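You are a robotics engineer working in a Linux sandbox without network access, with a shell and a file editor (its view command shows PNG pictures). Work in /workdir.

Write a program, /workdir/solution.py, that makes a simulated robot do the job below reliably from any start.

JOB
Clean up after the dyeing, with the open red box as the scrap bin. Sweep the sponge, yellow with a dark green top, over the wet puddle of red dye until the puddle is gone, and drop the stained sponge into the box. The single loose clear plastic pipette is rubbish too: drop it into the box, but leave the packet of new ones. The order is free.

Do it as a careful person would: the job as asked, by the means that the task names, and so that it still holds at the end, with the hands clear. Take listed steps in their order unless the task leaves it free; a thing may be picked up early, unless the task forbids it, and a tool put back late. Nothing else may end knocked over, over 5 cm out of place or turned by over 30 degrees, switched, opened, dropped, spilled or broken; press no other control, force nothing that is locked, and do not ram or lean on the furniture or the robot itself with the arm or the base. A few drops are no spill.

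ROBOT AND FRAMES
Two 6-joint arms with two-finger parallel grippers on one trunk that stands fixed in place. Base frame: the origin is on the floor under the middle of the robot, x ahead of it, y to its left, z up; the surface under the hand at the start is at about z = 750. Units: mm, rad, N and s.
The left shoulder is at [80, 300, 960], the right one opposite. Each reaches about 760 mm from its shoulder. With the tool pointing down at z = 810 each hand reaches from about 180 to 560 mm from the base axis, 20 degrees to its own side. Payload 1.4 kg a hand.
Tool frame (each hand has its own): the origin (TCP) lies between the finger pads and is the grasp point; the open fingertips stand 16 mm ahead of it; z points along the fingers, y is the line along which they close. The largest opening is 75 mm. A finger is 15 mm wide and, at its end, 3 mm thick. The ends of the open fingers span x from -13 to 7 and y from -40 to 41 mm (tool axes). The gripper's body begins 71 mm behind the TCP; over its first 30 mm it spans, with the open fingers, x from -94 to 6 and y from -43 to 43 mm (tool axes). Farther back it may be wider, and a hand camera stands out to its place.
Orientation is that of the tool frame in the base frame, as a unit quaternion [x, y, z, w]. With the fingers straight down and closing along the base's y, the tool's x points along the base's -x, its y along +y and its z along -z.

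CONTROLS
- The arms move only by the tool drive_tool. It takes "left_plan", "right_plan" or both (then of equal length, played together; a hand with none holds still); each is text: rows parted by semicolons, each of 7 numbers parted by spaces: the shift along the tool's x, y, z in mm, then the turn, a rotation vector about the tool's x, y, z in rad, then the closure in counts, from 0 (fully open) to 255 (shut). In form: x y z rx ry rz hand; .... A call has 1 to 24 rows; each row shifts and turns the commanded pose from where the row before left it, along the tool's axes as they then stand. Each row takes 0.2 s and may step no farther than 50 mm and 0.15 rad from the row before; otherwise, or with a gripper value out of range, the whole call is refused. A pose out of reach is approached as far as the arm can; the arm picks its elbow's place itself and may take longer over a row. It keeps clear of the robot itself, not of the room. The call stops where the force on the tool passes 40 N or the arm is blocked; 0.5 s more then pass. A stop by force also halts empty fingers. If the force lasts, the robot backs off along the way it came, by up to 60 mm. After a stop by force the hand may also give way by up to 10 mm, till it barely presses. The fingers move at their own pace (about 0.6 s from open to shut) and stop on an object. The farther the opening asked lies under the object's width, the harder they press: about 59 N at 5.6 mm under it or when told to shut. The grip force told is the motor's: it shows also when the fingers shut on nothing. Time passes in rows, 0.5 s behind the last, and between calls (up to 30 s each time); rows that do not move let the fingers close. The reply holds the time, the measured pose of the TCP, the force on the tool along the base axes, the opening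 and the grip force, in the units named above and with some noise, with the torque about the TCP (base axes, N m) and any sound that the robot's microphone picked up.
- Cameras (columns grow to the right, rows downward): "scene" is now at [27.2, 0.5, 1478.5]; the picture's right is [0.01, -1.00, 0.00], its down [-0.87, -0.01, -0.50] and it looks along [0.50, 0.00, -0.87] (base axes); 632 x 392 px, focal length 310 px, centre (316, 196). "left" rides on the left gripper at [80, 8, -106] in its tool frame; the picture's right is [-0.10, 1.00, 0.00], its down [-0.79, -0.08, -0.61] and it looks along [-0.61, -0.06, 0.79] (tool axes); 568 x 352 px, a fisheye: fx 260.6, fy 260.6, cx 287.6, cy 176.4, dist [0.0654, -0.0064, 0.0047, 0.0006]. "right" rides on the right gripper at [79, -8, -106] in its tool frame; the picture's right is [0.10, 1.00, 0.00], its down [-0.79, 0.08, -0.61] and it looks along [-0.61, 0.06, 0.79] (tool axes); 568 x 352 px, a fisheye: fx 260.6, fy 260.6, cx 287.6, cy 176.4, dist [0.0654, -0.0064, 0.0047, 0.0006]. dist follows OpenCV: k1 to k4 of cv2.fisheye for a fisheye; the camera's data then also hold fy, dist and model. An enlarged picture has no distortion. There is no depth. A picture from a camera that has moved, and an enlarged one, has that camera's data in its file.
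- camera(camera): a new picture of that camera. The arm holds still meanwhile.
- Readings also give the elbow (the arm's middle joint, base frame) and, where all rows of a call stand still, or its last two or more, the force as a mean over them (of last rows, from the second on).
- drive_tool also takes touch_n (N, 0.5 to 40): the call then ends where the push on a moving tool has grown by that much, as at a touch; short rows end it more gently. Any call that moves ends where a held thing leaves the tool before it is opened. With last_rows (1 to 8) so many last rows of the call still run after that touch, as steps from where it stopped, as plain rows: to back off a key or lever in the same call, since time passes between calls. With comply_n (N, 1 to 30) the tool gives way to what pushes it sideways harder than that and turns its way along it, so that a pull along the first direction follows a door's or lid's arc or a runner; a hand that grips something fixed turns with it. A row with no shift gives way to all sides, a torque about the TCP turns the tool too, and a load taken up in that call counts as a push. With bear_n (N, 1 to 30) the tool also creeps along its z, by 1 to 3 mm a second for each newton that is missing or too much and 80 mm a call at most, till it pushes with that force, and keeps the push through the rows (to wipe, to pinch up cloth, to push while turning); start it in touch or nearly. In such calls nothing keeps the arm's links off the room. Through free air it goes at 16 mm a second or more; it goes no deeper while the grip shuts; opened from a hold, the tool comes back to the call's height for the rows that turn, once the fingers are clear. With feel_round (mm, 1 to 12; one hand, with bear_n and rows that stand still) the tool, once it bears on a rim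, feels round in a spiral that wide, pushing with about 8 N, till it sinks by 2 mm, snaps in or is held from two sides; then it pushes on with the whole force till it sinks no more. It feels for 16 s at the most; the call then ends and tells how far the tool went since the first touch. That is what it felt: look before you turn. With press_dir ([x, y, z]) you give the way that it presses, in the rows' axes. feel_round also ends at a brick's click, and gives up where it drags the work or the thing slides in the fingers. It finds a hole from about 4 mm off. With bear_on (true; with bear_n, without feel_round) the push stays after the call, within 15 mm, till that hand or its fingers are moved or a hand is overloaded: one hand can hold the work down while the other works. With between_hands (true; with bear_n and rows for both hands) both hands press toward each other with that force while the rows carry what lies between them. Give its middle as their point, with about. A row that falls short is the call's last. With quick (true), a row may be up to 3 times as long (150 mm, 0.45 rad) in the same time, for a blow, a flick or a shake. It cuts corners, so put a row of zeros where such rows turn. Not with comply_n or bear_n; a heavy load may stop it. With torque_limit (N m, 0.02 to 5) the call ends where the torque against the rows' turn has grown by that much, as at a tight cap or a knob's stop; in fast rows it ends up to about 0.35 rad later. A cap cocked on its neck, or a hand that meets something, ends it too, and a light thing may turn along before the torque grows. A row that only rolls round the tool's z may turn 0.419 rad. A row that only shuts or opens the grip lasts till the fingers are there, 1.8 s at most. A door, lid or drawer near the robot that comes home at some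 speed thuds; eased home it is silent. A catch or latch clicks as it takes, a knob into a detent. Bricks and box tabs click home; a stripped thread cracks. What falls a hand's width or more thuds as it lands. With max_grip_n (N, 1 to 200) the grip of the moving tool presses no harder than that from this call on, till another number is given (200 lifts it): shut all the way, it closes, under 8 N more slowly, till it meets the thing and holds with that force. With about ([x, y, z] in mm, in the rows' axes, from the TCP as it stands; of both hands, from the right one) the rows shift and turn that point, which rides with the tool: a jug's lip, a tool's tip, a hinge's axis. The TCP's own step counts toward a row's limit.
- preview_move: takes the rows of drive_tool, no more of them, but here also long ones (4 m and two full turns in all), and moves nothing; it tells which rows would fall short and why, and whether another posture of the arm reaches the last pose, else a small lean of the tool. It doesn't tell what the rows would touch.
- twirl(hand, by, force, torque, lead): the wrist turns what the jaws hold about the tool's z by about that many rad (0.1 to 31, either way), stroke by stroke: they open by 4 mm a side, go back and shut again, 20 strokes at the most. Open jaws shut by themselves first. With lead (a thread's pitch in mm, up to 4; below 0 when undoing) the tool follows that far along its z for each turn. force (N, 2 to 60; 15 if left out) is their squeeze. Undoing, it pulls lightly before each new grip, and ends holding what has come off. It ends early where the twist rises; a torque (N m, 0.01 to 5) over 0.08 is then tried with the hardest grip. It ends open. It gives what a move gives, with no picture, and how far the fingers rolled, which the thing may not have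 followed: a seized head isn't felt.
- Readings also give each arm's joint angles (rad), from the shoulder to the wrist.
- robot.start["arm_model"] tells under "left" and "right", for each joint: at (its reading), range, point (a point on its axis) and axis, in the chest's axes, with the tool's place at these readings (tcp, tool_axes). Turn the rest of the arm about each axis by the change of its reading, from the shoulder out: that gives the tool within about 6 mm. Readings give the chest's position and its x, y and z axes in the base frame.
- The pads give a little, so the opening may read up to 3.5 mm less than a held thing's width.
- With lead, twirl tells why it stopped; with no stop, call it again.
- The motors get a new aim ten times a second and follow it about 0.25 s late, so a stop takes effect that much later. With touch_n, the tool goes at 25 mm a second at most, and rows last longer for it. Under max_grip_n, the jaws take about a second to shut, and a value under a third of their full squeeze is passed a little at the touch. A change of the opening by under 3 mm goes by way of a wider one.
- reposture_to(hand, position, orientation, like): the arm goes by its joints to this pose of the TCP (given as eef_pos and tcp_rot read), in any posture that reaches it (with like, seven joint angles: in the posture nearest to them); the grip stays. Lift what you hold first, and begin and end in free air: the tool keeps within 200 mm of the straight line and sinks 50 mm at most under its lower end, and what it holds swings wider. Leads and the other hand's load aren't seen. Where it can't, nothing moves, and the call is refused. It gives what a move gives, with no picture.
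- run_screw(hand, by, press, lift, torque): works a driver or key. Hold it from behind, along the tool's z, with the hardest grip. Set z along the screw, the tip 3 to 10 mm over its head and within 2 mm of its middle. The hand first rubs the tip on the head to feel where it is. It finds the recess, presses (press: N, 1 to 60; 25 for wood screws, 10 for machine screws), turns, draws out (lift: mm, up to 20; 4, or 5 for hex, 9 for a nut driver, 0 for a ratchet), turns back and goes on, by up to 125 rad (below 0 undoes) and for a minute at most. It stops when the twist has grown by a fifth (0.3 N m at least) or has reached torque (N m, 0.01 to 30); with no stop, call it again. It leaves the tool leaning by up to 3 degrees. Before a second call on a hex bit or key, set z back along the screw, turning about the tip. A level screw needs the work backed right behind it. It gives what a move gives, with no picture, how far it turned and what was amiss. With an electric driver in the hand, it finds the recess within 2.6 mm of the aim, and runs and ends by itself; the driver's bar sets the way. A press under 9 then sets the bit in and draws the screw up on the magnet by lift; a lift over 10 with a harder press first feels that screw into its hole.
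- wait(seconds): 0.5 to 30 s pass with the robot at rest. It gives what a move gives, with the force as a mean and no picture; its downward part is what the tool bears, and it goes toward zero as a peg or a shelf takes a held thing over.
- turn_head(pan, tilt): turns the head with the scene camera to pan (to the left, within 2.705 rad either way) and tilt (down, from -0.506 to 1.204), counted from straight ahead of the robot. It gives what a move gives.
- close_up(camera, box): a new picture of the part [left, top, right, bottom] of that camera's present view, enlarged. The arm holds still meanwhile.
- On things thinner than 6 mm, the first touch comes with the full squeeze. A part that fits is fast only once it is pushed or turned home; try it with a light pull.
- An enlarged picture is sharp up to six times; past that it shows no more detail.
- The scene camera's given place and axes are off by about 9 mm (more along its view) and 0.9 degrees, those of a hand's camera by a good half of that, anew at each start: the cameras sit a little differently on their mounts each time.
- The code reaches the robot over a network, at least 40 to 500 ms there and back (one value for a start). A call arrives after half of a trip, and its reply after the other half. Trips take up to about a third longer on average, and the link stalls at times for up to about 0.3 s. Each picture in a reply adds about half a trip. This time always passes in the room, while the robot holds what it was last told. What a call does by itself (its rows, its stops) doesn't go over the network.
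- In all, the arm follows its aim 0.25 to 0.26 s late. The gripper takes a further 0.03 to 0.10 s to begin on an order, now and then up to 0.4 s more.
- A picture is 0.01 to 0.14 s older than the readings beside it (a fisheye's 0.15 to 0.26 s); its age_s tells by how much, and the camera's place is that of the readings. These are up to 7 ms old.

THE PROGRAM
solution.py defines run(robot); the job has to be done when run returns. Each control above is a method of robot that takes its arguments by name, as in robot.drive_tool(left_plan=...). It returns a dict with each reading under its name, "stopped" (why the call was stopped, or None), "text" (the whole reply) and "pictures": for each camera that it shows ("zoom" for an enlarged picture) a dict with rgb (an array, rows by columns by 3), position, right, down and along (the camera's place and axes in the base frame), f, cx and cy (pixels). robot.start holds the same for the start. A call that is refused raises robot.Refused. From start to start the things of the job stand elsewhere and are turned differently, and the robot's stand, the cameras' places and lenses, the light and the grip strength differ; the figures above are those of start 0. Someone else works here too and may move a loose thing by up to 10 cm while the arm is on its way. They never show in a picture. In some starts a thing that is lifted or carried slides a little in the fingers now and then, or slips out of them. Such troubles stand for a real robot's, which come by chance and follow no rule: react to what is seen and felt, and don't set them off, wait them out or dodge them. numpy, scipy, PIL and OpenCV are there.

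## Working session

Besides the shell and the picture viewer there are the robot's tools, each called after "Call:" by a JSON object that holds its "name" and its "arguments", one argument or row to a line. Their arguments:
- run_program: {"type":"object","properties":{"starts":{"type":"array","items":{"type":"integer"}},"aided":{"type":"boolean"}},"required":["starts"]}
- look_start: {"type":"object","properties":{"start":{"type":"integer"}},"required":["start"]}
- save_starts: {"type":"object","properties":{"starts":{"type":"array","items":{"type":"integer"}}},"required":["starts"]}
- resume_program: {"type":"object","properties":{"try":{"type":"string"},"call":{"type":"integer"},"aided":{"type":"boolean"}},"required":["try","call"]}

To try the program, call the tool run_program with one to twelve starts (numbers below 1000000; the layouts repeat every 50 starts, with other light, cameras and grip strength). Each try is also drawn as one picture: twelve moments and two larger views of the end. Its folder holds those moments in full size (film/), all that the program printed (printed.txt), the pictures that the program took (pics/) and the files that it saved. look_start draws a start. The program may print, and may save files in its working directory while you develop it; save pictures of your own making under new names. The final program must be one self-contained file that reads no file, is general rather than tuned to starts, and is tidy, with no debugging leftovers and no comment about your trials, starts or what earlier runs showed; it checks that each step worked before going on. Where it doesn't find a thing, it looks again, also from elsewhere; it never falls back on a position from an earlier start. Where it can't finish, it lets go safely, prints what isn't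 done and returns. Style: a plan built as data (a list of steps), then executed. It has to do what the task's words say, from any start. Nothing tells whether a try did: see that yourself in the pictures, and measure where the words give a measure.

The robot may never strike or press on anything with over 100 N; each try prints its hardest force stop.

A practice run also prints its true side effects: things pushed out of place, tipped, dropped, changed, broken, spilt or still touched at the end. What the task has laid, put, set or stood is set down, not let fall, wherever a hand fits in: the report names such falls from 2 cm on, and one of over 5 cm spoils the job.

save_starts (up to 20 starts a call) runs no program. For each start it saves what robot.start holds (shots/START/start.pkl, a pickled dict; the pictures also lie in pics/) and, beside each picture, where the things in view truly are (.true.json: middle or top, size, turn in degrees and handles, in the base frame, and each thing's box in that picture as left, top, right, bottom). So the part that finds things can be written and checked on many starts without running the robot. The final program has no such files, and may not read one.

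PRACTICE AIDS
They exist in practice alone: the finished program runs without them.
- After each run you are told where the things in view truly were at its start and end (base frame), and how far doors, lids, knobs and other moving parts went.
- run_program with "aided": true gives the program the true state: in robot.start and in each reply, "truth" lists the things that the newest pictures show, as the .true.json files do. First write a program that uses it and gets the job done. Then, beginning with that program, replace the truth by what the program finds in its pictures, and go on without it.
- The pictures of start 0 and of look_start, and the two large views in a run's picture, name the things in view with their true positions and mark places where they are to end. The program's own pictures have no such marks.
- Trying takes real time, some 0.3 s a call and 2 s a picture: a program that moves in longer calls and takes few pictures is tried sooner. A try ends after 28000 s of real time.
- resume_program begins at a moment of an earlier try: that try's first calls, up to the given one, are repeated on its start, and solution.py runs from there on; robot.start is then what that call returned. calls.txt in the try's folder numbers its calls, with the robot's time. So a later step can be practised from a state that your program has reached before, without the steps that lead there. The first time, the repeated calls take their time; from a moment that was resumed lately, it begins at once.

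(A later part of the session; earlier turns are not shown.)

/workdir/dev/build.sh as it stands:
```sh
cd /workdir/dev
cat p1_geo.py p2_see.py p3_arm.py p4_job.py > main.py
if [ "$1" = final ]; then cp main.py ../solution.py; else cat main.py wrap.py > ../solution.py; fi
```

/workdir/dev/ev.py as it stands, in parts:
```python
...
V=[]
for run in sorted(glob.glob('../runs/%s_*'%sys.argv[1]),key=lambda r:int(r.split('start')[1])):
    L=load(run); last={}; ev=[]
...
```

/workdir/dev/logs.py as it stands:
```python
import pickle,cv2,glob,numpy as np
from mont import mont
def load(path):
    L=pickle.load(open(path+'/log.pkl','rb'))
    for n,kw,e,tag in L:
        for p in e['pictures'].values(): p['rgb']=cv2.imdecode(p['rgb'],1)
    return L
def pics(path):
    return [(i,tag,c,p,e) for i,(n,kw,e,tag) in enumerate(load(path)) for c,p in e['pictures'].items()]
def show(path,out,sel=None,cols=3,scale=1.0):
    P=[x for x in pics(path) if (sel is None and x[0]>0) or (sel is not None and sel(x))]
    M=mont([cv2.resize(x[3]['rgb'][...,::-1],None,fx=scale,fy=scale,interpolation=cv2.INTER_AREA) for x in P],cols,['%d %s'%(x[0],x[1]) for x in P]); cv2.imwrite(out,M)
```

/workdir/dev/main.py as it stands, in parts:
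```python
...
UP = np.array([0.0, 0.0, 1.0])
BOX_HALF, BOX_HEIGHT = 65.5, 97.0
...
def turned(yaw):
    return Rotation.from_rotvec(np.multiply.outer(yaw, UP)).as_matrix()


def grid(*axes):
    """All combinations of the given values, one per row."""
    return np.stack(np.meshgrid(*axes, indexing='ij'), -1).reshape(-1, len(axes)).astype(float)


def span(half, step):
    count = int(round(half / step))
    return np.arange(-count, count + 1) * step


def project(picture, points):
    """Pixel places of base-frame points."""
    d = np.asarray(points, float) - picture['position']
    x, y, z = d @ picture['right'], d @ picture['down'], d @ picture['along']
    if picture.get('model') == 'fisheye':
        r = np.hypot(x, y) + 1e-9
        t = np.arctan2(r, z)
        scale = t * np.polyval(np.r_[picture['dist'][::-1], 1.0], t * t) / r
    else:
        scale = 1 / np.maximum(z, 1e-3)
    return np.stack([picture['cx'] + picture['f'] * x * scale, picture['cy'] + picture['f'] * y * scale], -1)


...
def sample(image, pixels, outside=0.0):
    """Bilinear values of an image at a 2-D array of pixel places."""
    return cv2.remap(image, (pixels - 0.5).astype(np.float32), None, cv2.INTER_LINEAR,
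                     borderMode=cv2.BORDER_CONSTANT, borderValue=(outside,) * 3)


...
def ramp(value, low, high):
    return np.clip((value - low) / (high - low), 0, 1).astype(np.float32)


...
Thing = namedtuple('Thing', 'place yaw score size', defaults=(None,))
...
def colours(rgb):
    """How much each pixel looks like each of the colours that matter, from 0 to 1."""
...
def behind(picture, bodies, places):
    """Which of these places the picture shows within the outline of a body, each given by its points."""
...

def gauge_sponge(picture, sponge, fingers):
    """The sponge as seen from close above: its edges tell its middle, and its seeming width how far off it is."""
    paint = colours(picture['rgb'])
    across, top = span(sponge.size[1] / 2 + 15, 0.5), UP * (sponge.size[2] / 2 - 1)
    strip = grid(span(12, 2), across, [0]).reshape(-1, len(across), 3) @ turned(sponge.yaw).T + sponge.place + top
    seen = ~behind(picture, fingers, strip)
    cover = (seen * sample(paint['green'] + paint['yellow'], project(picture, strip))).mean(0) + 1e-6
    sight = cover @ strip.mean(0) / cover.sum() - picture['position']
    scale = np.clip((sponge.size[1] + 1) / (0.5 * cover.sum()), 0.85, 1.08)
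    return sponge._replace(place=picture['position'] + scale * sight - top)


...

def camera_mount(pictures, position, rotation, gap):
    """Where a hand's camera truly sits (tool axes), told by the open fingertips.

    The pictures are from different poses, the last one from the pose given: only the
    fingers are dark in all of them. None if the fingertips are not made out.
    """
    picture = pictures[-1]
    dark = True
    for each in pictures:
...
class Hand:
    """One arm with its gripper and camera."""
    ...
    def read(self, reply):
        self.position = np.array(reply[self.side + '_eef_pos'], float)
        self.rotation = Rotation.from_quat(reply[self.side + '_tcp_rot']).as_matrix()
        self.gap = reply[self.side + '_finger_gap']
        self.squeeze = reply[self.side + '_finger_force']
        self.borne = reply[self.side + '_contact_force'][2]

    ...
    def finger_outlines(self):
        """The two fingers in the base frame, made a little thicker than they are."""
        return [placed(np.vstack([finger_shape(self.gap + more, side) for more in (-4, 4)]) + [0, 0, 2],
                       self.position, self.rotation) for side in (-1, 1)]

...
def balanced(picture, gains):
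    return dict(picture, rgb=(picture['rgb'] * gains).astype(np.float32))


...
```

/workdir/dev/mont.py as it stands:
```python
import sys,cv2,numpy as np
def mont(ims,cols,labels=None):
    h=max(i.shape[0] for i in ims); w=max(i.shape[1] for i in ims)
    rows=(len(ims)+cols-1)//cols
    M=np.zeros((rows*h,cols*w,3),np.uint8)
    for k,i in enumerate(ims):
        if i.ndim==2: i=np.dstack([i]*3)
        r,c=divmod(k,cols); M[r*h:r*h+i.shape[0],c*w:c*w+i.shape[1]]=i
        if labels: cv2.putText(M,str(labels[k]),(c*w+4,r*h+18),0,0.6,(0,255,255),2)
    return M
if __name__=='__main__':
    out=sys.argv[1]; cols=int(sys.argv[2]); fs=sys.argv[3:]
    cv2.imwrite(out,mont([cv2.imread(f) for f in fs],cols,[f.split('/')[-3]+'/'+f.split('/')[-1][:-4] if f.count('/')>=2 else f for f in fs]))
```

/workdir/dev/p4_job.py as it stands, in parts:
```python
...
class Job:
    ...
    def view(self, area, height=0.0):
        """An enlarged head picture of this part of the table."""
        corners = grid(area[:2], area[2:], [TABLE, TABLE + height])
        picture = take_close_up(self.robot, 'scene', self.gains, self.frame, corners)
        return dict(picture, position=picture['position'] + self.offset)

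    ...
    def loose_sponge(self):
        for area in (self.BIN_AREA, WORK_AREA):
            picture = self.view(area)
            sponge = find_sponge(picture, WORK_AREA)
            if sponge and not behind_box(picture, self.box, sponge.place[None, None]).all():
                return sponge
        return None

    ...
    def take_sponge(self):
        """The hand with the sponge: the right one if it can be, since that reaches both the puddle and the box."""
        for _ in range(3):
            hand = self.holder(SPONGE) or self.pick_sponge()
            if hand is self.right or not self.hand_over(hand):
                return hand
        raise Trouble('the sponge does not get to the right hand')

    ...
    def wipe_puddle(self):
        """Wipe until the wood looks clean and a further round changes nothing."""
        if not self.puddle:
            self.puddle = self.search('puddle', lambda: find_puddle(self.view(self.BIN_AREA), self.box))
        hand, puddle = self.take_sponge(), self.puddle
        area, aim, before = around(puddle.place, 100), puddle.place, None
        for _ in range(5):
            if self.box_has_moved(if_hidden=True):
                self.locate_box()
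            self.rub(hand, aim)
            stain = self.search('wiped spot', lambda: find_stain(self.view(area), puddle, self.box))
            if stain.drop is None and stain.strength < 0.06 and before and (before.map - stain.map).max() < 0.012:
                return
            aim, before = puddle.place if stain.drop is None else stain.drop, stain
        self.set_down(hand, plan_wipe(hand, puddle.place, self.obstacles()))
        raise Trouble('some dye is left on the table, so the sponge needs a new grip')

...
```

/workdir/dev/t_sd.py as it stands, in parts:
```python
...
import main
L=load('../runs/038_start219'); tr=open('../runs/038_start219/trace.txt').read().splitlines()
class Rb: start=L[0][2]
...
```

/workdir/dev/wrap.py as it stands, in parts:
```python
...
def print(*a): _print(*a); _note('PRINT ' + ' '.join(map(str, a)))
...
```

View /workdir/out/m.png

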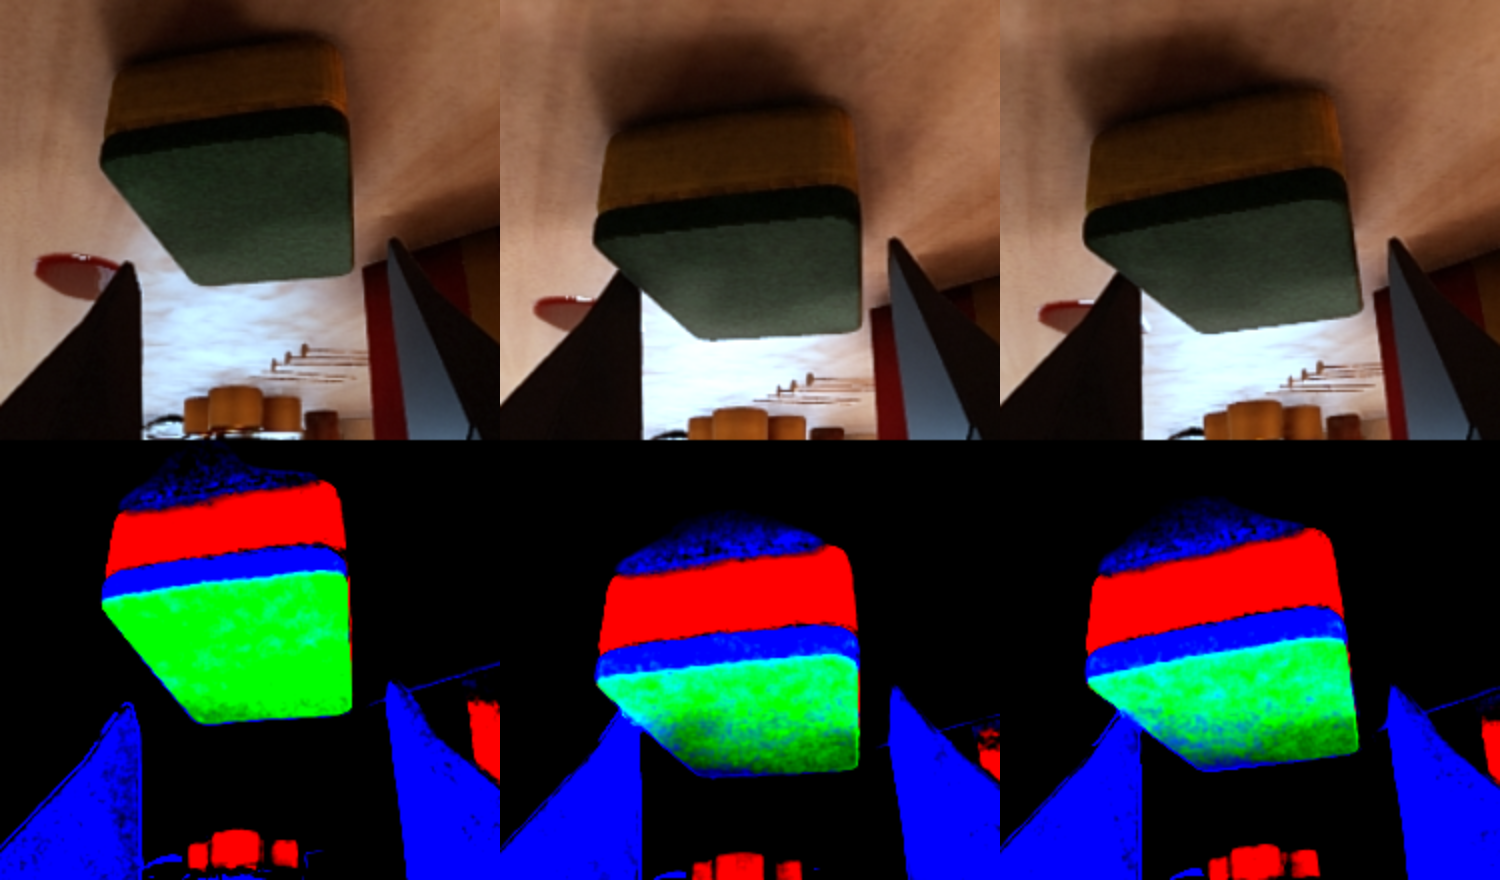

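```bash
cd /workdir/dev && cat > t_gauge2.py <<'EOF'
import sys,glob
from logs import *
from main import *
def gauge(picture, sponge, fingers, f):
    paint = colours(picture['rgb'])
    across, top = span(sponge.size[1] / 2 + 15, 0.5), UP * (sponge.size[2] / 2 - 1)
    strip = grid(span(12, 2), across, [0]).reshape(-1, len(across), 3) @ turned(sponge.yaw).T + sponge.place + top
    seen = ~behind(picture, fingers, strip)
    cover = (seen * sample(f(paint['green'] + paint['yellow']), project(picture, strip))).mean(0) + 1e-6
    return 0.5*cover.sum(), cover@across/cover.sum()
def vec(l): return np.array(l.split('[')[1].split(']')[0].split(),float)
F=[lambda v:v, lambda v:ramp(v,0.1,0.4), lambda v:ramp(v,0.05,0.25)]
A=[]
for run in sorted(sum([glob.glob('../runs/%s_*'%r) for r in sys.argv[1:]],[])):
    L=load(run); tr=open(run+'/trace.txt').read().splitlines()
    mounts=[vec(l) for l in tr if 'camera_mount [' in l]; out=[]
    for k,l in enumerate(tr):
        if 'gauge_sponge' not in l: continue
        j=int(l.split()[0]); side=list(L[j][2]['pictures'])[0]
        class Rb: start=L[0][2]
        h=Hand(Rb,side); h.read(L[j-1][2]); P=balanced(L[j][2]['pictures'][side],h.gains); P['position']=h.position+h.rotation@mounts[side=='right']
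        p=tr[k-1]; sp=Thing(vec(p),np.radians(float(p.split('yaw')[1].split()[0])),1,np.array([float(x) for x in p.split('[')[2].split(']')[0].split()]))
        r=[gauge(P,sp,h.finger_outlines(),f) for f in F]; A.append(np.ravel(r)); out.append(side[0]+'/'.join('%.0f'%x[0] for x in r))
    print(run[8:],*out[:14])
A=np.array(A); print('median diff',np.median(A[:,2]-A[:,0]),np.median(A[:,4]-A[:,0]),'centre diff',np.percentile(abs(A[:,3]-A[:,1]),[50,90,100]),np.percentile(abs(A[:,5]-A[:,1]),[50,90,100]))
EOF
python3 t_gauge2.py 037 038 039
```

```text
037_start202 r62/62/63 r62/62/62 r61/61/61
037_start203 r64/64/64 r63/63/64 r63/63/63
037_start204 r65/65/65 r65/65/65 r64/64/64
037_start205 r64/64/64 r64/64/64 r63/63/63
037_start206 r64/64/64 r64/64/64 r63/64/64
037_start207 r66/66/66 r66/66/66 r66/66/66 r65/66/66
037_start208 r63/63/63 r62/62/62 r61/61/61
037_start209 r64/64/64 r64/64/64 r63/63/63
037_start210 r65/65/65 r64/64/64 r64/64/64 r64/64/64 r64/64/64 r63/63/63
037_start211 r64/64/64 r63/63/63 r63/63/63
037_start212 r61/62/62 r61/61/61 r59/60/60
037_start213 r62/62/62 r61/61/61 r60/60/60
038_start214 r64/65/65 r64/64/64 r63/64/64
038_start215 r64/64/64 r63/63/63 r63/63/63
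038_start216 r63/63/63 r63/63/63 r63/63/63
038_start217 r59/59/59 r58/58/58 r58/58/58 r56/57/57
038_start218 r66/67/67 r67/67/67 r67/67/67 r66/67/67
038_start219 r65/65/65 r65/66/66 r65/65/65
038_start220 r62/63/63 r62/62/62 r61/61/61
038_start221 r60/61/61 r59/60/60 r58/59/59
038_start222 r69/69/69 r69/69/69 r69/69/69 r71/71/71 r71/71/71 r70/70/70 r64/64/65 r58/70/71 r74/74/74 r73/73/73 r69/69/69 r71/71/71
038_start223 r65/65/65 r65/65/65 r64/64/64
038_start224 r62/62/62 r61/61/61 r60/60/60
038_start225 r63/63/63 r62/62/62 r62/62/62 r61/61/61
039_start172 l77/77/77 l70/71/71 l71/71/71 l65/71/71 l57/71/72 l78/78/78 l73/73/73 l72/73/73 l61/69/69 l75/75/75 l72/73/73 l72/72/72 r69/69/69 r69/69/69
039_start219 r65/65/65 r65/66/66 r65/65/65
039_start22 l76/76/76 l71/71/71 l72/73/73 l52/71/73 l79/79/79 l73/73/73 l72/73/73 l59/72/73 l76/76/76 l78/79/79 l76/77/77 l67/74/74 r65/65/65 r65/66/66
039_start222 l75/75/75 l70/70/71 l70/70/70 l56/71/71 l75/75/76 l72/72/72 l72/72/72 l63/70/70 l73/73/73 l72/72/72 l70/71/71 l56/68/68 r69/69/69 r68/68/68
039_start226 r64/64/64 r64/64/64 r63/64/64
039_start227 r63/63/63 r63/63/63 r63/63/63 r62/62/62
039_start228 r66/66/66 r66/66/66 r66/66/66 r65/66/66
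039_start72 l76/76/76 l71/71/71 l73/73/73 l68/72/72 r65/66/66 r65/66/66 r64/64/64
median diff 0.202301025390625 0.2732658386230469 centre diff [0.02532073 0.12639677 3.84103774] [0.02983196 0.15090455 4.33815052]
```

```bash
cd /workdir/dev && python3 - <<'EOF'
def sub(s, a, b):
    assert s.count(a) == 1, (s.count(a), a)
    return s.replace(a, b)
s = open('p2_see.py').read()
s = sub(s, """    paint = colours(picture['rgb'])
    across, top =""", """    paint = colours(picture['rgb'])
    body = ramp(paint['green'] + paint['yellow'], 0.05, 0.25)    # sheen pales its colours
    across, top =""")
s = sub(s, "sample(paint['green'] + paint['yellow'], project(picture, strip))", "sample(body, project(picture, strip))")
s = sub(s, "0.85, 1.08)", "0.8, 1.08)")
open('p2_see.py', 'w').write(s)
s = open('p4_job.py').read()
s = sub(s, """            picture = self.view(area)
            sponge = find_sponge""", """            picture = self.view(area, BOX_HEIGHT)
            sponge = find_sponge""")
open('p4_job.py', 'w').write(s)
EOF
sh build.sh; awk 'length>120 {print FILENAME": "FNR}' main.py; python3 -c "import main"
```

```text
(no output)
```

Call:
{"name": "run_program", "arguments": {
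  "starts": [222,72,229,230,231,232,233,234,235,272],
  "aided": true
}}

```text
start 222: the program ran to its end; ended at 508 s after 270 calls; force stops 0; side effects: none; picture: runs/040_start222/film.png
truly, at the start (base frame, mm): sponge middle [577.0, -32.0, 766.0]; gift box middle [758.0, -71.0, 798.0], turned 66.0 degrees; pipette middle [594.0, 262.0, 758.0], turned 33.0 degrees; spice mould middle [525.0, 425.0, 760.0], turned -90.0 degrees; place mat middle [577.0, 299.0, 751.0], turned -90.0 degrees; wooden wick holder middle [598.0, 285.0, 752.0], turned 38.0 degrees; square glass middle [610.0, 351.0, 780.0], turned -93.0 degrees; melting pot middle [588.0, 168.0, 773.0], turned -89.0 degrees; paper cup middle [642.0, 439.0, 796.0], turned 108.0 degrees; short candle wick middle [780.0, -305.0, 756.0], turned 6.0 degrees; short candle wick middle [780.0, -280.0, 756.0], turned 3.0 degrees; short candle wick middle [780.0, -254.0, 756.0], turned 0.0 degrees; candle tin middle [750.0, -480.0, 773.0], turned -90.0 degrees; wooden wick holder middle [790.0, -365.0, 751.0], turned -2.0 degrees; taper candle middle [813.0, 247.0, 962.0], turned -90.0 degrees; wooden wick holder middle [790.0, -395.0, 751.0], turned 5.0 degrees
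truly, at the end (base frame, mm): sponge middle [767.0, -67.0, 777.0]; gift box middle [758.0, -71.0, 798.0], turned 66.0 degrees; spice mould middle [527.0, 422.0, 760.0], turned -90.0 degrees; place mat middle [580.0, 297.0, 751.0], turned -90.0 degrees; square glass middle [612.0, 348.0, 780.0], turned -92.0 degrees; paper cup middle [643.0, 437.0, 796.0], turned 109.0 degrees; paper towel middle [521.0, 694.0, 751.0], its own corners [[412.0, 583.0, 754.0], [628.0, 581.0, 753.0], [630.0, 806.0, 757.0], [414.0, 808.0, 754.0]], 100% lying open; wooden wick holder middle [601.0, 283.0, 752.0], turned 39.0 degrees; paper towel middle [531.0, 705.0, 750.0], its own corners [[471.0, 562.0, 750.0], [677.0, 652.0, 750.0], [591.0, 849.0, 752.0], [385.0, 759.0, 748.0]], 100% lying open; fragrance bottle cap middle [668.0, 502.0, 806.0], turned -97.0 degrees; fragrance bottle middle [668.0, 502.0, 780.0], turned -97.0 degrees
find the box: done
drop the pipette into the box: done
wipe up the puddle: done
drop the sponge into the box: done
let go and move the hands clear: done

start 72: the program ran to its end; ended at 496 s after 297 calls; force stops 0; side effects: none; picture: runs/040_start72/film.png
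truly, at the start (base frame, mm): sponge middle [577.0, -32.0, 766.0]; gift box middle [758.0, -71.0, 798.0], turned 66.0 degrees; pipette middle [594.0, 262.0, 758.0], turned 33.0 degrees; spice mould middle [525.0, 425.0, 760.0], turned -90.0 degrees; place mat middle [577.0, 299.0, 751.0], turned -90.0 degrees; wooden wick holder middle [598.0, 285.0, 752.0], turned 38.0 degrees; square glass middle [610.0, 351.0, 780.0], turned -93.0 degrees; melting pot middle [588.0, 168.0, 773.0], turned -89.0 degrees; paper cup middle [642.0, 439.0, 796.0], turned 108.0 degrees; long candle wick middle [682.0, 334.0, 757.0], turned -85.0 degrees; short candle wick middle [780.0, -305.0, 756.0], turned 6.0 degrees; short candle wick middle [780.0, -280.0, 756.0], turned 3.0 degrees; short candle wick middle [780.0, -254.0, 756.0], turned 0.0 degrees; candle tin middle [750.0, -480.0, 773.0], turned -90.0 degrees; wooden wick holder middle [790.0, -365.0, 751.0], turned -2.0 degrees; taper candle middle [813.0, 247.0, 962.0], turned -90.0 degrees
truly, at the end (base frame, mm): sponge middle [759.0, -40.0, 801.0]; gift box middle [758.0, -71.0, 798.0], turned 66.0 degrees; spice mould middle [527.0, 423.0, 760.0], turned -90.0 degrees; place mat middle [580.0, 297.0, 751.0], turned -90.0 degrees; square glass middle [612.0, 349.0, 780.0], turned -92.0 degrees; paper cup middle [643.0, 437.0, 796.0], turned 108.0 degrees; paper towel middle [521.0, 694.0, 751.0], its own corners [[412.0, 583.0, 754.0], [628.0, 581.0, 753.0], [630.0, 806.0, 757.0], [414.0, 808.0, 754.0]], 100% lying open; wooden wick holder middle [601.0, 283.0, 752.0], turned 39.0 degrees; paper towel middle [531.0, 705.0, 750.0], its own corners [[471.0, 562.0, 750.0], [677.0, 652.0, 750.0], [591.0, 849.0,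 752.0], [385.0, 759.0, 748.0]], 100% lying open; fragrance bottle cap middle [668.0, 502.0, 806.0], turned -98.0 degrees; fragrance bottle middle [668.0, 502.0, 780.0], turned -98.0 degrees
find the box: done
drop the pipette into the box: done
wipe up the puddle: done
drop the sponge into the box: done
let go and move the hands clear: done

start 229: the program ran to its end; ended at 343 s after 201 calls; force stops 0; side effects: none; picture: runs/040_start229/film.png
truly, at the start (base frame, mm): sponge middle [409.0, -28.0, 766.0]; gift box middle [690.0, -126.0, 798.0], turned -148.0 degrees; pipette middle [544.0, 212.0, 758.0], turned 33.0 degrees; spice mould middle [475.0, 375.0, 760.0], turned -90.0 degrees; place mat middle [527.0, 249.0, 751.0], turned -90.0 degrees; square glass middle [560.0, 301.0, 780.0], turned -93.0 degrees; wooden wick holder middle [548.0, 235.0, 752.0], turned 38.0 degrees; paper cup middle [592.0, 389.0, 796.0], turned 108.0 degrees; melting pot middle [538.0, 118.0, 773.0], turned -89.0 degrees; long candle wick middle [632.0, 284.0, 757.0], turned -85.0 degrees; short candle wick middle [730.0, -304.0, 756.0], turned 0.0 degrees; short candle wick middle [730.0, -330.0, 756.0], turned 3.0 degrees; short candle wick middle [730.0, -355.0, 756.0], turned 6.0 degrees; paper towel middle [471.0, 644.0, 751.0], its own corners [[362.0, 533.0, 754.0], [578.0, 531.0, 753.0], [580.0, 756.0, 757.0], [364.0, 758.0, 754.0]], 100% lying open; taper candle middle [763.0, 197.0, 962.0], turned -90.0 degrees; wooden wick holder middle [740.0, -415.0, 751.0], turned -2.0 degrees
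truly, at the end (base frame, mm): sponge middle [694.0, -113.0, 778.0]; gift box middle [690.0, -126.0, 798.0], turned -148.0 degrees; pipette middle [693.0, -125.0, 761.0], turned -14.0 degrees; spice mould middle [475.0, 375.0, 760.0], turned -90.0 degrees; paper towel middle [471.0, 644.0, 751.0], its own corners [[362.0, 533.0, 754.0], [578.0, 531.0, 753.0], [580.0, 756.0, 757.0], [364.0, 758.0, 754.0]], 100% lying open; paper towel middle [481.0, 655.0, 750.0], its own corners [[421.0, 512.0, 750.0], [627.0, 602.0, 750.0], [541.0, 799.0, 752.0], [335.0, 709.0, 748.0]], 100% lying open; paper cup middle [592.0, 389.0, 796.0], turned 108.0 degrees; square glass middle [560.0, 301.0, 780.0], turned -92.0 degrees; fragrance bottle cap middle [617.0, 454.0, 806.0], turned -98.0 degrees; place mat middle [527.0, 249.0, 751.0], turned -90.0 degrees; fragrance bottle middle [617.0, 454.0, 780.0], turned -98.0 degrees; wooden wick holder middle [549.0, 235.0, 752.0], turned 38.0 degrees; long candle wick middle [632.0, 284.0, 757.0], turned -85.0 degrees
find the box: done
drop the pipette into the box: done
wipe up the puddle: done
drop the sponge into the box: done
let go and move the hands clear: done

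start 230: the program ran to its end; ended at 347 s after 203 calls; force stops 0; side effects: none; picture: runs/040_start230/film.png
truly, at the start (base frame, mm): sponge middle [487.0, -74.0, 766.0]; gift box middle [700.0, -213.0, 798.0], turned 56.0 degrees; pipette middle [594.0, 162.0, 758.0], turned 33.0 degrees; spice mould middle [525.0, 325.0, 760.0], turned -90.0 degrees; square glass middle [610.0, 251.0, 780.0], turned -93.0 degrees; place mat middle [577.0, 199.0, 751.0], turned -90.0 degrees; paper cup middle [642.0, 339.0, 796.0], turned 108.0 degrees; wooden wick holder middle [598.0, 185.0, 752.0], turned 38.0 degrees; fragrance bottle cap middle [667.0, 404.0, 806.0], turned -98.0 degrees; fragrance bottle middle [667.0, 404.0, 780.0], turned -98.0 degrees; long candle wick middle [682.0, 234.0, 757.0], turned -85.0 degrees; melting pot middle [588.0, 68.0, 773.0], turned -89.0 degrees; paper towel middle [521.0, 594.0, 751.0], its own corners [[412.0, 483.0, 754.0], [628.0, 481.0, 753.0], [630.0, 706.0, 757.0], [414.0, 708.0, 754.0]], 100% lying open; paper towel middle [531.0, 605.0, 750.0], its own corners [[471.0, 462.0, 750.0], [677.0, 552.0, 750.0], [591.0, 749.0, 752.0], [385.0, 659.0, 748.0]], 100% lying open; leaf mould middle [808.0, 315.0, 755.0], turned -50.0 degrees; christmas mould middle [804.0, 367.0, 778.0], turned -104.0 degrees
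truly, at the end (base frame, mm): sponge middle [712.0, -213.0, 776.0]; gift box middle [701.0, -210.0, 798.0], turned 54.0 degrees; pipette middle [695.0, -204.0, 761.0], turned 14.0 degrees; spice mould middle [525.0, 325.0, 760.0], turned -90.0 degrees; paper towel middle [521.0, 594.0, 751.0], its own corners [[412.0, 483.0, 754.0], [628.0, 481.0, 753.0], [630.0, 706.0, 757.0], [414.0, 708.0, 754.0]], 100% lying open; paper towel middle [531.0, 605.0, 750.0], its own corners [[471.0, 462.0, 750.0], [677.0, 552.0, 750.0], [591.0, 749.0, 752.0], [385.0, 659.0, 748.0]], 100% lying open; paper cup middle [642.0, 338.0, 796.0], turned 108.0 degrees; fragrance bottle cap middle [667.0, 404.0, 806.0], turned -98.0 degrees; square glass middle [610.0, 250.0, 780.0], turned -92.0 degrees; fragrance bottle middle [667.0, 404.0, 780.0], turned -98.0 degrees; place mat middle [578.0, 199.0, 751.0], turned -90.0 degrees
find the box: done
drop the pipette into the box: done
wipe up the puddle: done
drop the sponge into the box: done
let go and move the hands clear: done

start 231: the program ran to its end; ended at 286 s after 161 calls; force stops 0; side effects: none; picture: runs/040_start231/film.png
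truly, at the start (base frame, mm): sponge middle [510.0, -82.0, 766.0]; gift box middle [681.0, -127.0, 798.0], turned -109.0 degrees; pipette middle [544.0, 212.0, 758.0], turned 33.0 degrees; spice mould middle [475.0, 375.0, 760.0], turned -90.0 degrees; place mat middle [527.0, 249.0, 751.0], turned -90.0 degrees; square glass middle [560.0, 301.0, 780.0], turned -93.0 degrees; wooden wick holder middle [548.0, 235.0, 752.0], turned 38.0 degrees; paper cup middle [592.0, 389.0, 796.0], turned 108.0 degrees; melting pot middle [538.0, 118.0, 773.0], turned -89.0 degrees; long candle wick middle [632.0, 284.0, 757.0], turned -85.0 degrees; short candle wick middle [730.0, -304.0, 756.0], turned 0.0 degrees; short candle wick middle [730.0, -330.0, 756.0], turned 3.0 degrees; short candle wick middle [730.0, -355.0, 756.0], turned 6.0 degrees; paper towel middle [471.0, 644.0, 751.0], its own corners [[362.0, 533.0, 754.0], [578.0, 531.0, 753.0], [580.0, 756.0, 757.0], [364.0, 758.0, 754.0]], 100% lying open; wooden wick holder middle [740.0, -415.0, 751.0], turned -2.0 degrees; taper candle middle [763.0, 197.0, 962.0], turned -90.0 degrees
truly, at the end (base frame, mm): sponge middle [691.0, -118.0, 778.0]; gift box middle [681.0, -127.0, 798.0], turned -109.0 degrees; pipette middle [684.0, -130.0, 761.0], turned -62.0 degrees; spice mould middle [476.0, 372.0, 760.0], turned -90.0 degrees; paper towel middle [471.0, 644.0, 751.0], its own corners [[362.0, 533.0, 754.0], [578.0, 531.0, 753.0], [580.0, 756.0, 757.0], [364.0, 758.0, 754.0]], 100% lying open; paper towel middle [481.0, 655.0, 750.0], its own corners [[421.0, 512.0, 750.0], [627.0, 602.0, 750.0], [541.0, 799.0, 752.0], [335.0, 709.0, 748.0]], 100% lying open; paper cup middle [593.0, 386.0, 796.0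], turned 108.0 degrees; square glass middle [561.0, 298.0, 780.0], turned -92.0 degrees; fragrance bottle cap middle [618.0, 451.0, 806.0], turned -98.0 degrees; place mat middle [529.0, 246.0, 751.0], turned -90.0 degrees; fragrance bottle middle [618.0, 451.0, 780.0], turned -98.0 degrees; wooden wick holder middle [550.0, 232.0, 752.0], turned 39.0 degrees; long candle wick middle [634.0, 282.0, 757.0], turned -84.0 degrees
find the box: done
drop the pipette into the box: done
wipe up the puddle: done
drop the sponge into the box: done
let go and move the hands clear: done

start 232: the program ran to its end; ended at 269 s after 145 calls; force stops 0; side effects: none; picture: runs/040_start232/film.png
truly, at the start (base frame, mm): sponge middle [501.0, -5.0, 766.0]; gift box middle [699.0, -87.0, 798.0], turned 74.0 degrees; pipette middle [544.0, 262.0, 758.0], turned 33.0 degrees; place mat middle [527.0, 299.0, 751.0], turned -90.0 degrees; spice mould middle [475.0, 425.0, 760.0], turned -90.0 degrees; wooden wick holder middle [548.0, 285.0, 752.0], turned 38.0 degrees; square glass middle [560.0, 351.0, 780.0], turned -93.0 degrees; melting pot middle [538.0, 168.0, 773.0], turned -89.0 degrees; paper cup middle [592.0, 439.0, 796.0], turned 108.0 degrees; long candle wick middle [632.0, 334.0, 757.0], turned -85.0 degrees; fragrance bottle cap middle [617.0, 504.0, 806.0], turned -98.0 degrees; fragrance bottle middle [617.0, 504.0, 780.0], turned -98.0 degrees; short candle wick middle [730.0, -305.0, 756.0], turned 6.0 degrees; short candle wick middle [730.0, -280.0, 756.0], turned 3.0 degrees; short candle wick middle [730.0, -254.0, 756.0], turned 0.0 degrees; candle tin middle [700.0, -480.0, 773.0], turned -90.0 degrees
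truly, at the end (base frame, mm): sponge middle [709.0, -93.0, 795.0]; gift box middle [699.0, -87.0, 798.0], turned 74.0 degrees; pipette middle [705.0, -87.0, 760.0], turned -63.0 degrees; spice mould middle [475.0, 423.0, 760.0], turned -90.0 degrees; square glass middle [560.0, 349.0, 780.0], turned -92.0 degrees; paper cup middle [592.0, 437.0, 796.0], turned 108.0 degrees; place mat middle [528.0, 298.0, 751.0], turned -90.0 degrees; paper towel middle [471.0, 694.0, 751.0], its own corners [[362.0, 583.0, 754.0], [578.0, 581.0, 753.0], [580.0, 806.0, 757.0], [364.0, 808.0, 754.0]], 100% lying open; wooden wick holder middle [549.0, 283.0, 752.0], turned 39.0 degrees; fragrance bottle cap middle [617.0, 502.0, 806.0], turned -98.0 degrees; paper towel middle [481.0, 705.0, 750.0], its own corners [[421.0, 562.0, 750.0], [627.0, 652.0, 750.0], [541.0, 849.0, 752.0], [335.0, 759.0, 748.0]], 100% lying open; fragrance bottle middle [617.0, 502.0, 780.0], turned -98.0 degrees; long candle wick middle [633.0, 333.0, 757.0], turned -84.0 degrees; melting pot middle [540.0, 168.0, 773.0], turned -89.0 degrees
find the box: done
drop the pipette into the box: done
wipe up the puddle: done
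drop the sponge into the box: done
let go and move the hands clear: done

start 233: the program ran to its end; ended at 241 s after 142 calls; force stops 0; side effects: none; picture: runs/040_start233/film.png
truly, at the start (base frame, mm): sponge middle [331.0, -90.0, 766.0]; gift box middle [487.0, -79.0, 798.0], turned -4.0 degrees; pipette middle [494.0, 212.0, 758.0], turned 33.0 degrees; spice mould middle [425.0, 375.0, 760.0], turned -90.0 degrees; square glass middle [510.0, 301.0, 780.0], turned -93.0 degrees; place mat middle [477.0, 249.0, 751.0], turned -90.0 degrees; wooden wick holder middle [498.0, 235.0, 752.0], turned 38.0 degrees; paper cup middle [542.0, 389.0, 796.0], turned 108.0 degrees; long candle wick middle [582.0, 284.0, 757.0], turned -85.0 degrees; melting pot middle [488.0, 118.0, 773.0], turned -89.0 degrees; fragrance bottle cap middle [567.0, 454.0, 806.0], turned -98.0 degrees; fragrance bottle middle [567.0, 454.0, 780.0], turned -98.0 degrees; short candle wick middle [680.0, -304.0, 756.0], turned 0.0 degrees; short candle wick middle [680.0, -330.0, 756.0], turned 3.0 degrees; short candle wick middle [680.0, -355.0, 756.0], turned 6.0 degrees; taper candle middle [713.0, 197.0, 962.0], turned -90.0 degrees
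truly, at the end (base frame, mm): sponge middle [477.0, -71.0, 779.0]; gift box middle [487.0, -78.0, 798.0], turned -4.0 degrees; pipette middle [497.0, -80.0, 761.0], turned -54.0 degrees; spice mould middle [425.0, 374.0, 760.0], turned -90.0 degrees; paper towel middle [421.0, 644.0, 751.0], its own corners [[312.0, 533.0, 754.0], [528.0, 531.0, 753.0], [530.0, 756.0, 757.0], [314.0, 758.0, 754.0]], 100% lying open; paper cup middle [542.0, 388.0, 796.0], turned 108.0 degrees; paper towel middle [431.0, 655.0, 750.0], its own corners [[371.0, 512.0, 750.0], [577.0, 602.0, 750.0], [491.0, 799.0, 752.0], [285.0, 709.0, 748.0]], 100% lying open; square glass middle [510.0, 300.0, 780.0], turned -92.0 degrees; fragrance bottle cap middle [567.0, 453.0, 806.0], turned -98.0 degrees; fragrance bottle middle [567.0, 453.0, 780.0], turned -98.0 degrees; place mat middle [478.0, 249.0, 751.0], turned -90.0 degrees; wooden wick holder middle [499.0, 234.0, 752.0], turned 38.0 degrees; long candle wick middle [583.0, 284.0, 757.0], turned -85.0 degrees; candle tin middle [650.0, -530.0, 773.0], turned -90.0 degrees; short candle wick middle [680.0, -355.0, 756.0], turned 6.0 degrees; melting pot middle [489.0, 118.0, 773.0], turned -89.0 degrees
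find the box: done
drop the pipette into the box: done
wipe up the puddle: done
drop the sponge into the box: done
let go and move the hands clear: done

start 234: the program ran to its end; ended at 348 s after 210 calls; force stops 0; side effects: none; picture: runs/040_start234/film.png
truly, at the start (base frame, mm): sponge middle [468.0, -114.0, 766.0]; gift box middle [708.0, -136.0, 798.0], turned 61.0 degrees; pipette middle [594.0, 212.0, 758.0], turned 33.0 degrees; spice mould middle [525.0, 375.0, 760.0], turned -90.0 degrees; place mat middle [577.0, 249.0, 751.0], turned -90.0 degrees; square glass middle [610.0, 301.0, 780.0], turned -93.0 degrees; wooden wick holder middle [598.0, 235.0, 752.0], turned 38.0 degrees; paper cup middle [642.0, 389.0, 796.0], turned 108.0 degrees; melting pot middle [588.0, 118.0, 773.0], turned -89.0 degrees; long candle wick middle [682.0, 284.0, 757.0], turned -85.0 degrees; paper towel middle [521.0, 644.0, 751.0], its own corners [[412.0, 533.0, 754.0], [628.0, 531.0, 753.0], [630.0, 756.0, 757.0], [414.0, 758.0, 754.0]], 100% lying open; short candle wick middle [780.0, -304.0, 756.0], turned 0.0 degrees; short candle wick middle [780.0, -355.0, 756.0], turned 6.0 degrees; paper towel middle [531.0, 655.0, 750.0], its own corners [[471.0, 512.0, 750.0], [677.0, 602.0, 750.0], [591.0, 799.0, 752.0], [385.0, 709.0, 748.0]], 100% lying open; wooden wick holder middle [790.0, -415.0, 751.0], turned -2.0 degrees; taper candle middle [813.0, 197.0, 962.0], turned -90.0 degrees
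truly, at the end (base frame, mm): sponge middle [716.0, -134.0, 777.0]; gift box middle [708.0, -136.0, 798.0], turned 62.0 degrees; pipette middle [700.0, -131.0, 761.0], turned 22.0 degrees; spice mould middle [525.0, 375.0, 760.0], turned -90.0 degrees; paper towel middle [521.0, 644.0, 751.0], its own corners [[412.0, 533.0, 754.0], [628.0, 531.0, 753.0], [630.0, 756.0, 757.0], [414.0, 758.0, 754.0]], 100% lying open; paper towel middle [531.0, 655.0, 750.0], its own corners [[471.0, 512.0, 750.0], [677.0, 602.0, 750.0], [591.0, 799.0, 752.0], [385.0, 709.0, 748.0]], 100% lying open; paper cup middle [642.0, 388.0, 796.0], turned 108.0 degrees; square glass middle [610.0, 300.0, 780.0], turned -92.0 degrees; place mat middle [578.0, 249.0, 751.0], turned -90.0 degrees; fragrance bottle cap middle [667.0, 453.0, 806.0], turned -98.0 degrees; fragrance bottle middle [667.0, 453.0, 780.0], turned -98.0 degrees; wooden wick holder middle [599.0, 234.0, 752.0], turned 38.0 degrees
find the box: done
drop the pipette into the box: done
wipe up the puddle: done
drop the sponge into the box: done
let go and move the hands clear: done

start 235: the program ran to its end; ended at 288 s after 174 calls; force stops 0; side effects: none; picture: runs/040_start235/film.png
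truly, at the start (base frame, mm): sponge middle [513.0, -94.0, 766.0]; gift box middle [717.0, -128.0, 798.0], turned -25.0 degrees; pipette middle [544.0, 162.0, 758.0], turned 33.0 degrees; spice mould middle [475.0, 325.0, 760.0], turned -90.0 degrees; square glass middle [560.0, 251.0, 780.0], turned -93.0 degrees; place mat middle [527.0, 199.0, 751.0], turned -90.0 degrees; paper cup middle [592.0, 339.0, 796.0], turned 108.0 degrees; wooden wick holder middle [548.0, 185.0, 752.0], turned 38.0 degrees; long candle wick middle [632.0, 234.0, 757.0], turned -85.0 degrees; melting pot middle [538.0, 68.0, 773.0], turned -89.0 degrees; paper towel middle [471.0, 594.0, 751.0], its own corners [[362.0, 483.0, 754.0], [578.0, 481.0, 753.0], [580.0, 706.0, 757.0], [364.0, 708.0, 754.0]], 100% lying open; paper towel middle [481.0, 605.0, 750.0], its own corners [[421.0, 462.0, 750.0], [627.0, 552.0, 750.0], [541.0, 749.0, 752.0], [335.0, 659.0, 748.0]], 100% lying open; short candle wick middle [730.0, -354.0, 756.0], turned 0.0 degrees; short candle wick middle [730.0, -380.0, 756.0], turned 3.0 degrees; short candle wick middle [730.0, -405.0, 756.0], turned 6.0 degrees; leaf mould middle [758.0, 315.0, 755.0], turned -50.0 degrees
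truly, at the end (base frame, mm): sponge middle [731.0, -120.0, 788.0]; gift box middle [717.0, -128.0, 798.0], turned -26.0 degrees; pipette middle [713.0, -129.0, 757.0], turned 19.0 degrees; spice mould middle [475.0, 325.0, 760.0], turned -90.0 degrees; paper towel middle [471.0, 594.0, 751.0], its own corners [[362.0, 483.0, 754.0], [578.0, 481.0, 753.0], [580.0, 706.0, 757.0], [364.0, 708.0, 754.0]], 100% lying open; paper towel middle [481.0, 605.0, 750.0], its own corners [[421.0, 462.0, 750.0], [627.0, 552.0, 750.0], [541.0, 749.0, 752.0], [335.0, 659.0, 748.0]], 100% lying open; paper cup middle [592.0, 339.0, 796.0], turned 108.0 degrees; fragrance bottle cap middle [617.0, 404.0, 806.0], turned -98.0 degrees; fragrance bottle middle [617.0, 404.0, 780.0], turned -98.0 degrees; square glass middle [560.0, 250.0, 780.0], turned -92.0 degrees; place mat middle [528.0, 199.0, 751.0], turned -90.0 degrees; wooden wick holder middle [549.0, 185.0, 752.0], turned 38.0 degrees
find the box: done
drop the pipette into the box: done
wipe up the puddle: done
drop the sponge into the box: done
let go and move the hands clear: done

start 272: the program ran to its end; ended at 424 s after 255 calls; force stops 0; side effects: none; picture: runs/040_start272/film.png
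truly, at the start (base frame, mm): sponge middle [577.0, -32.0, 766.0]; gift box middle [758.0, -71.0, 798.0], turned 66.0 degrees; pipette middle [594.0, 262.0, 758.0], turned 33.0 degrees; spice mould middle [525.0, 425.0, 760.0], turned -90.0 degrees; place mat middle [577.0, 299.0, 751.0], turned -90.0 degrees; wooden wick holder middle [598.0, 285.0, 752.0], turned 38.0 degrees; square glass middle [610.0, 351.0, 780.0], turned -93.0 degrees; melting pot middle [588.0, 168.0, 773.0], turned -89.0 degrees; paper cup middle [642.0, 439.0, 796.0], turned 108.0 degrees; long candle wick middle [682.0, 334.0, 757.0], turned -85.0 degrees; short candle wick middle [780.0, -305.0, 756.0], turned 6.0 degrees; short candle wick middle [780.0, -280.0, 756.0], turned 3.0 degrees; short candle wick middle [780.0, -254.0, 756.0], turned 0.0 degrees; candle tin middle [750.0, -480.0, 773.0], turned -90.0 degrees; wooden wick holder middle [790.0, -365.0, 751.0], turned -2.0 degrees; taper candle middle [813.0, 247.0, 962.0], turned -90.0 degrees
truly, at the end (base frame, mm): sponge middle [784.0, -74.0, 800.0]; gift box middle [759.0, -71.0, 798.0], turned 66.0 degrees; spice mould middle [526.0, 422.0, 760.0], turned -90.0 degrees; place mat middle [580.0, 297.0, 751.0], turned -90.0 degrees; square glass middle [612.0, 349.0, 780.0], turned -92.0 degrees; paper cup middle [643.0, 437.0, 796.0], turned 109.0 degrees; paper towel middle [521.0, 694.0, 751.0], its own corners [[412.0, 583.0, 754.0], [628.0, 581.0, 753.0], [630.0, 806.0, 757.0], [414.0, 808.0, 754.0]], 100% lying open; wooden wick holder middle [601.0, 283.0, 752.0], turned 39.0 degrees; paper towel middle [531.0, 705.0, 750.0], its own corners [[471.0, 562.0, 750.0], [677.0, 652.0, 750.0], [591.0, 849.0,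 752.0], [385.0, 759.0, 748.0]], 100% lying open; fragrance bottle cap middle [668.0, 502.0, 806.0], turned -97.0 degrees; fragrance bottle middle [668.0, 502.0, 780.0], turned -97.0 degrees
find the box: done
drop the pipette into the box: done
wipe up the puddle: done
drop the sponge into the box: done
let go and move the hands clear: done
```

```bash
cd /workdir/dev && python3 ev.py 040; for s in 222 72 272; do grep -h 'LET GO pipette' -A1 ../runs/040_start$s/trace.txt | tail -2 | cut -c1-150; python3 - <<EOF
from logs import *
L=load('../runs/040_start$s')
print('last pipette truth',[(i,t['centre']) for i,x in enumerate(L) for t in x[2].get('truth',[]) if t['name']=='pipette'][-1])
EOF
done
```

```text
040_start72 stain 0.008 0.007 | gaps 32 28 28 | 70:pip[4 7 0]@grip 178:spo[  0  -1 -10]@set_down | swings 0 relay 2
040_start222 stain 0.007 0.007 | gaps 29 28 27 | 73:pip[5 8 0]@grip 151:spo[ 3 -4  7]@set_down 153:spo[ -2   3 -11]@set_down 264:pip[-10  -7   0]@drop_in_ | swings 0 relay 2
040_start229 stain 0.022 0.011 0.012 | gaps 31 27 26 | 65:pip[2 9 1]@grip | swings 0 relay 1
040_start230 stain 0.037 0.031 0.033 | gaps 31 26 26 | 66:pip[7 9 0]@grip | swings 0 relay 1
040_start231 stain 0.022 0.008 0.007 | gaps 29 28 28 | | swings 0 relay 0
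040_start232 stain 0.016 0.014 | gaps 29 26 26 | | swings 0 relay 0
040_start233 stain 0.013 0.012 | gaps 33 27 26 | | swings 0 relay 0
040_start234 stain 0.025 0.001 0.002 | gaps 34 32 27 | 204:pip[-13  -1   0]@drop_in_ | swings 0 relay 1
040_start235 stain 0.045 0.018 0.019 | gaps 32 28 27 | | swings 0 relay 0
040_start272 stain 0.010 0.010 | gaps 35 31 28 | 82:pip[3 9 1]@grip 147:spo[  0  -1 -12]@set_down | swings 0 relay 2
87 t161 LET GO pipette at [718. -86. 877.] gap 11.7 planned pts [760. -72. 920.]
89 t161    truth pipette [759.0, -73.0, 902.0] gift box [758.0, -71.0, 798.0]
last pipette truth (268, [755.0, -79.0, 761.0])
83 t141 LET GO pipette at [717. -85. 878.] gap 11.8 planned pts [760. -71. 922.]
85 t141    truth pipette [758.0, -73.0, 905.0] gift box [758.0, -71.0, 798.0]
last pipette truth (281, [764.0, -71.0, 761.0])
90 t146 LET GO pipette at [716. -82. 880.] gap 11.9 planned pts [761. -67. 922.]
92 t146    truth pipette [757.0, -69.0, 902.0] gift box [758.0, -71.0, 798.0]
last pipette truth (253, [764.0, -67.0, 761.0])
```

View /workdir/out/m.png

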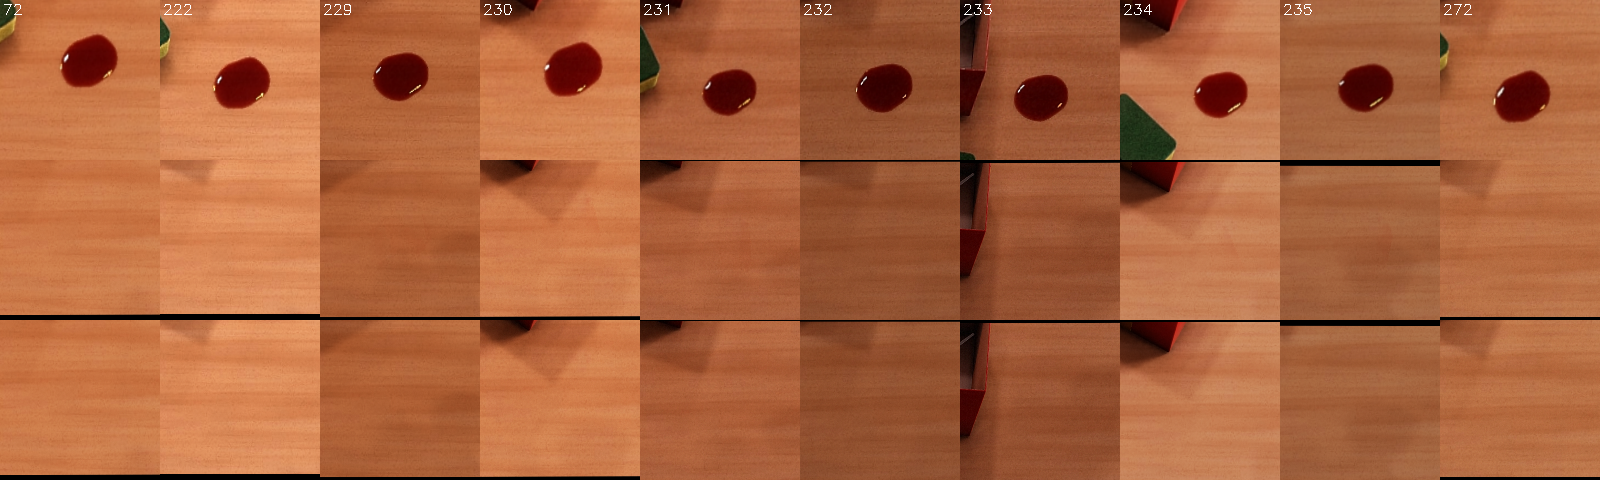

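```bash
cd /workdir/dev && python3 - <<'EOF'
s = open('p4_job.py').read()
a = """        hand, puddle = self.take_sponge(), self.puddle
"""
assert s.count(a) == 1
s = s.replace(a, """        hand = self.take_sponge()
        puddle = self.puddle
""")
open('p4_job.py', 'w').write(s)
EOF
sh build.sh final; cd ..; wc -l solution.py; awk 'length>120 {print FNR}' solution.py; grep -n -i 'truth\|open(\|pickle\|import \|aided\|debug\|trial' solution.py; python3 -m pyflakes solution.py 2>&1 | head; python3 - <<'EOF'
import ast,re
src=open('solution.py').read(); t=ast.parse(src)
names=[n.name for n in ast.walk(t) if isinstance(n,(ast.FunctionDef,ast.ClassDef))]
names+=[x.id for n in t.body if isinstance(n,ast.Assign) for tg in n.targets for x in ast.walk(tg) if isinstance(x,ast.Name)]
print('unused:',[n for n in names if len(re.findall(r'\b%s\b'%n,src))<2])
EOF
tail -45 solution.py; ls runs/040_start235 runs/040_start235/film; ls runs/040_start235/pics | tail -12
```

```text
1419 solution.py
6:from collections import namedtuple
8:import cv2
9:import numpy as np
10:from scipy.spatial import cKDTree
11:from scipy.spatial.transform import Rotation
python3.13: No module named pyflakes
unused: []
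        self.clear_view()
        if self.loose_sponge():
            raise Trouble('the sponge lies outside the box')

    def stand_clear(self):
        """Put back whatever is still held, and move the hands away."""
        for hand in self.hands:
            self.put_back(hand)
        self.clear_view()


# A step is tried so many times, provided that the job has what it needs by then and its goal is not yet reached.
Step = namedtuple('Step', 'goal action tries needs')

LET_GO = Step('let go and move the hands clear', Job.stand_clear, tries=2, needs=[])
PLAN = [
    Step('find the box', Job.get_ready, tries=2, needs=[]),
    Step('drop the pipette into the box', Job.bin_pipette, tries=6, needs=['box']),
    Step('wipe up the puddle', Job.wipe_puddle, tries=6, needs=['box']),
    Step('drop the sponge into the box', Job.bin_sponge, tries=6, needs=['box', 'sponge_used']),
    Step('drop the pipette into the box', Job.bin_pipette, tries=4, needs=['box']),    # there is more room by now
    LET_GO,
]


def carry_out(job, step):
    if not all(getattr(job, need) for need in step.needs):
        return False
    for _ in range(step.tries):
        try:
            step.action(job)
            return True
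        except (Trouble, job.robot.Refused) as trouble:
            print('%s: %s' % (step.goal, trouble))
    return False


def run(robot):
    job, reached = Job(robot), {}
    for step in PLAN:
        reached[step.goal] = reached.get(step.goal) or carry_out(job, step)
        if not reached[step.goal]:
            carry_out(job, LET_GO)
    for goal, done in reached.items():
        print('%s: %s' % (goal, 'done' if done else 'NOT DONE'))
runs/040_start235:
calls.txt
film
film.png
log.pkl
pics
printed.txt
solution.py
trace.txt

runs/040_start235/film:
00_0s.png
01_17s.png
02_35s.png
03_63s.png
04_84s.png
05_106s.png
06_125s.png
07_147s.png
08_176s.png
09_221s.png
10_260s.png
11_288s.png
190_zoom.json
190_zoom.png
197_zoom.json
197_zoom.png
198_right.json
198_right.png
199_scene.json
199_scene.png
204_zoom.json
204_zoom.png
205_zoom.json
205_zoom.png
```

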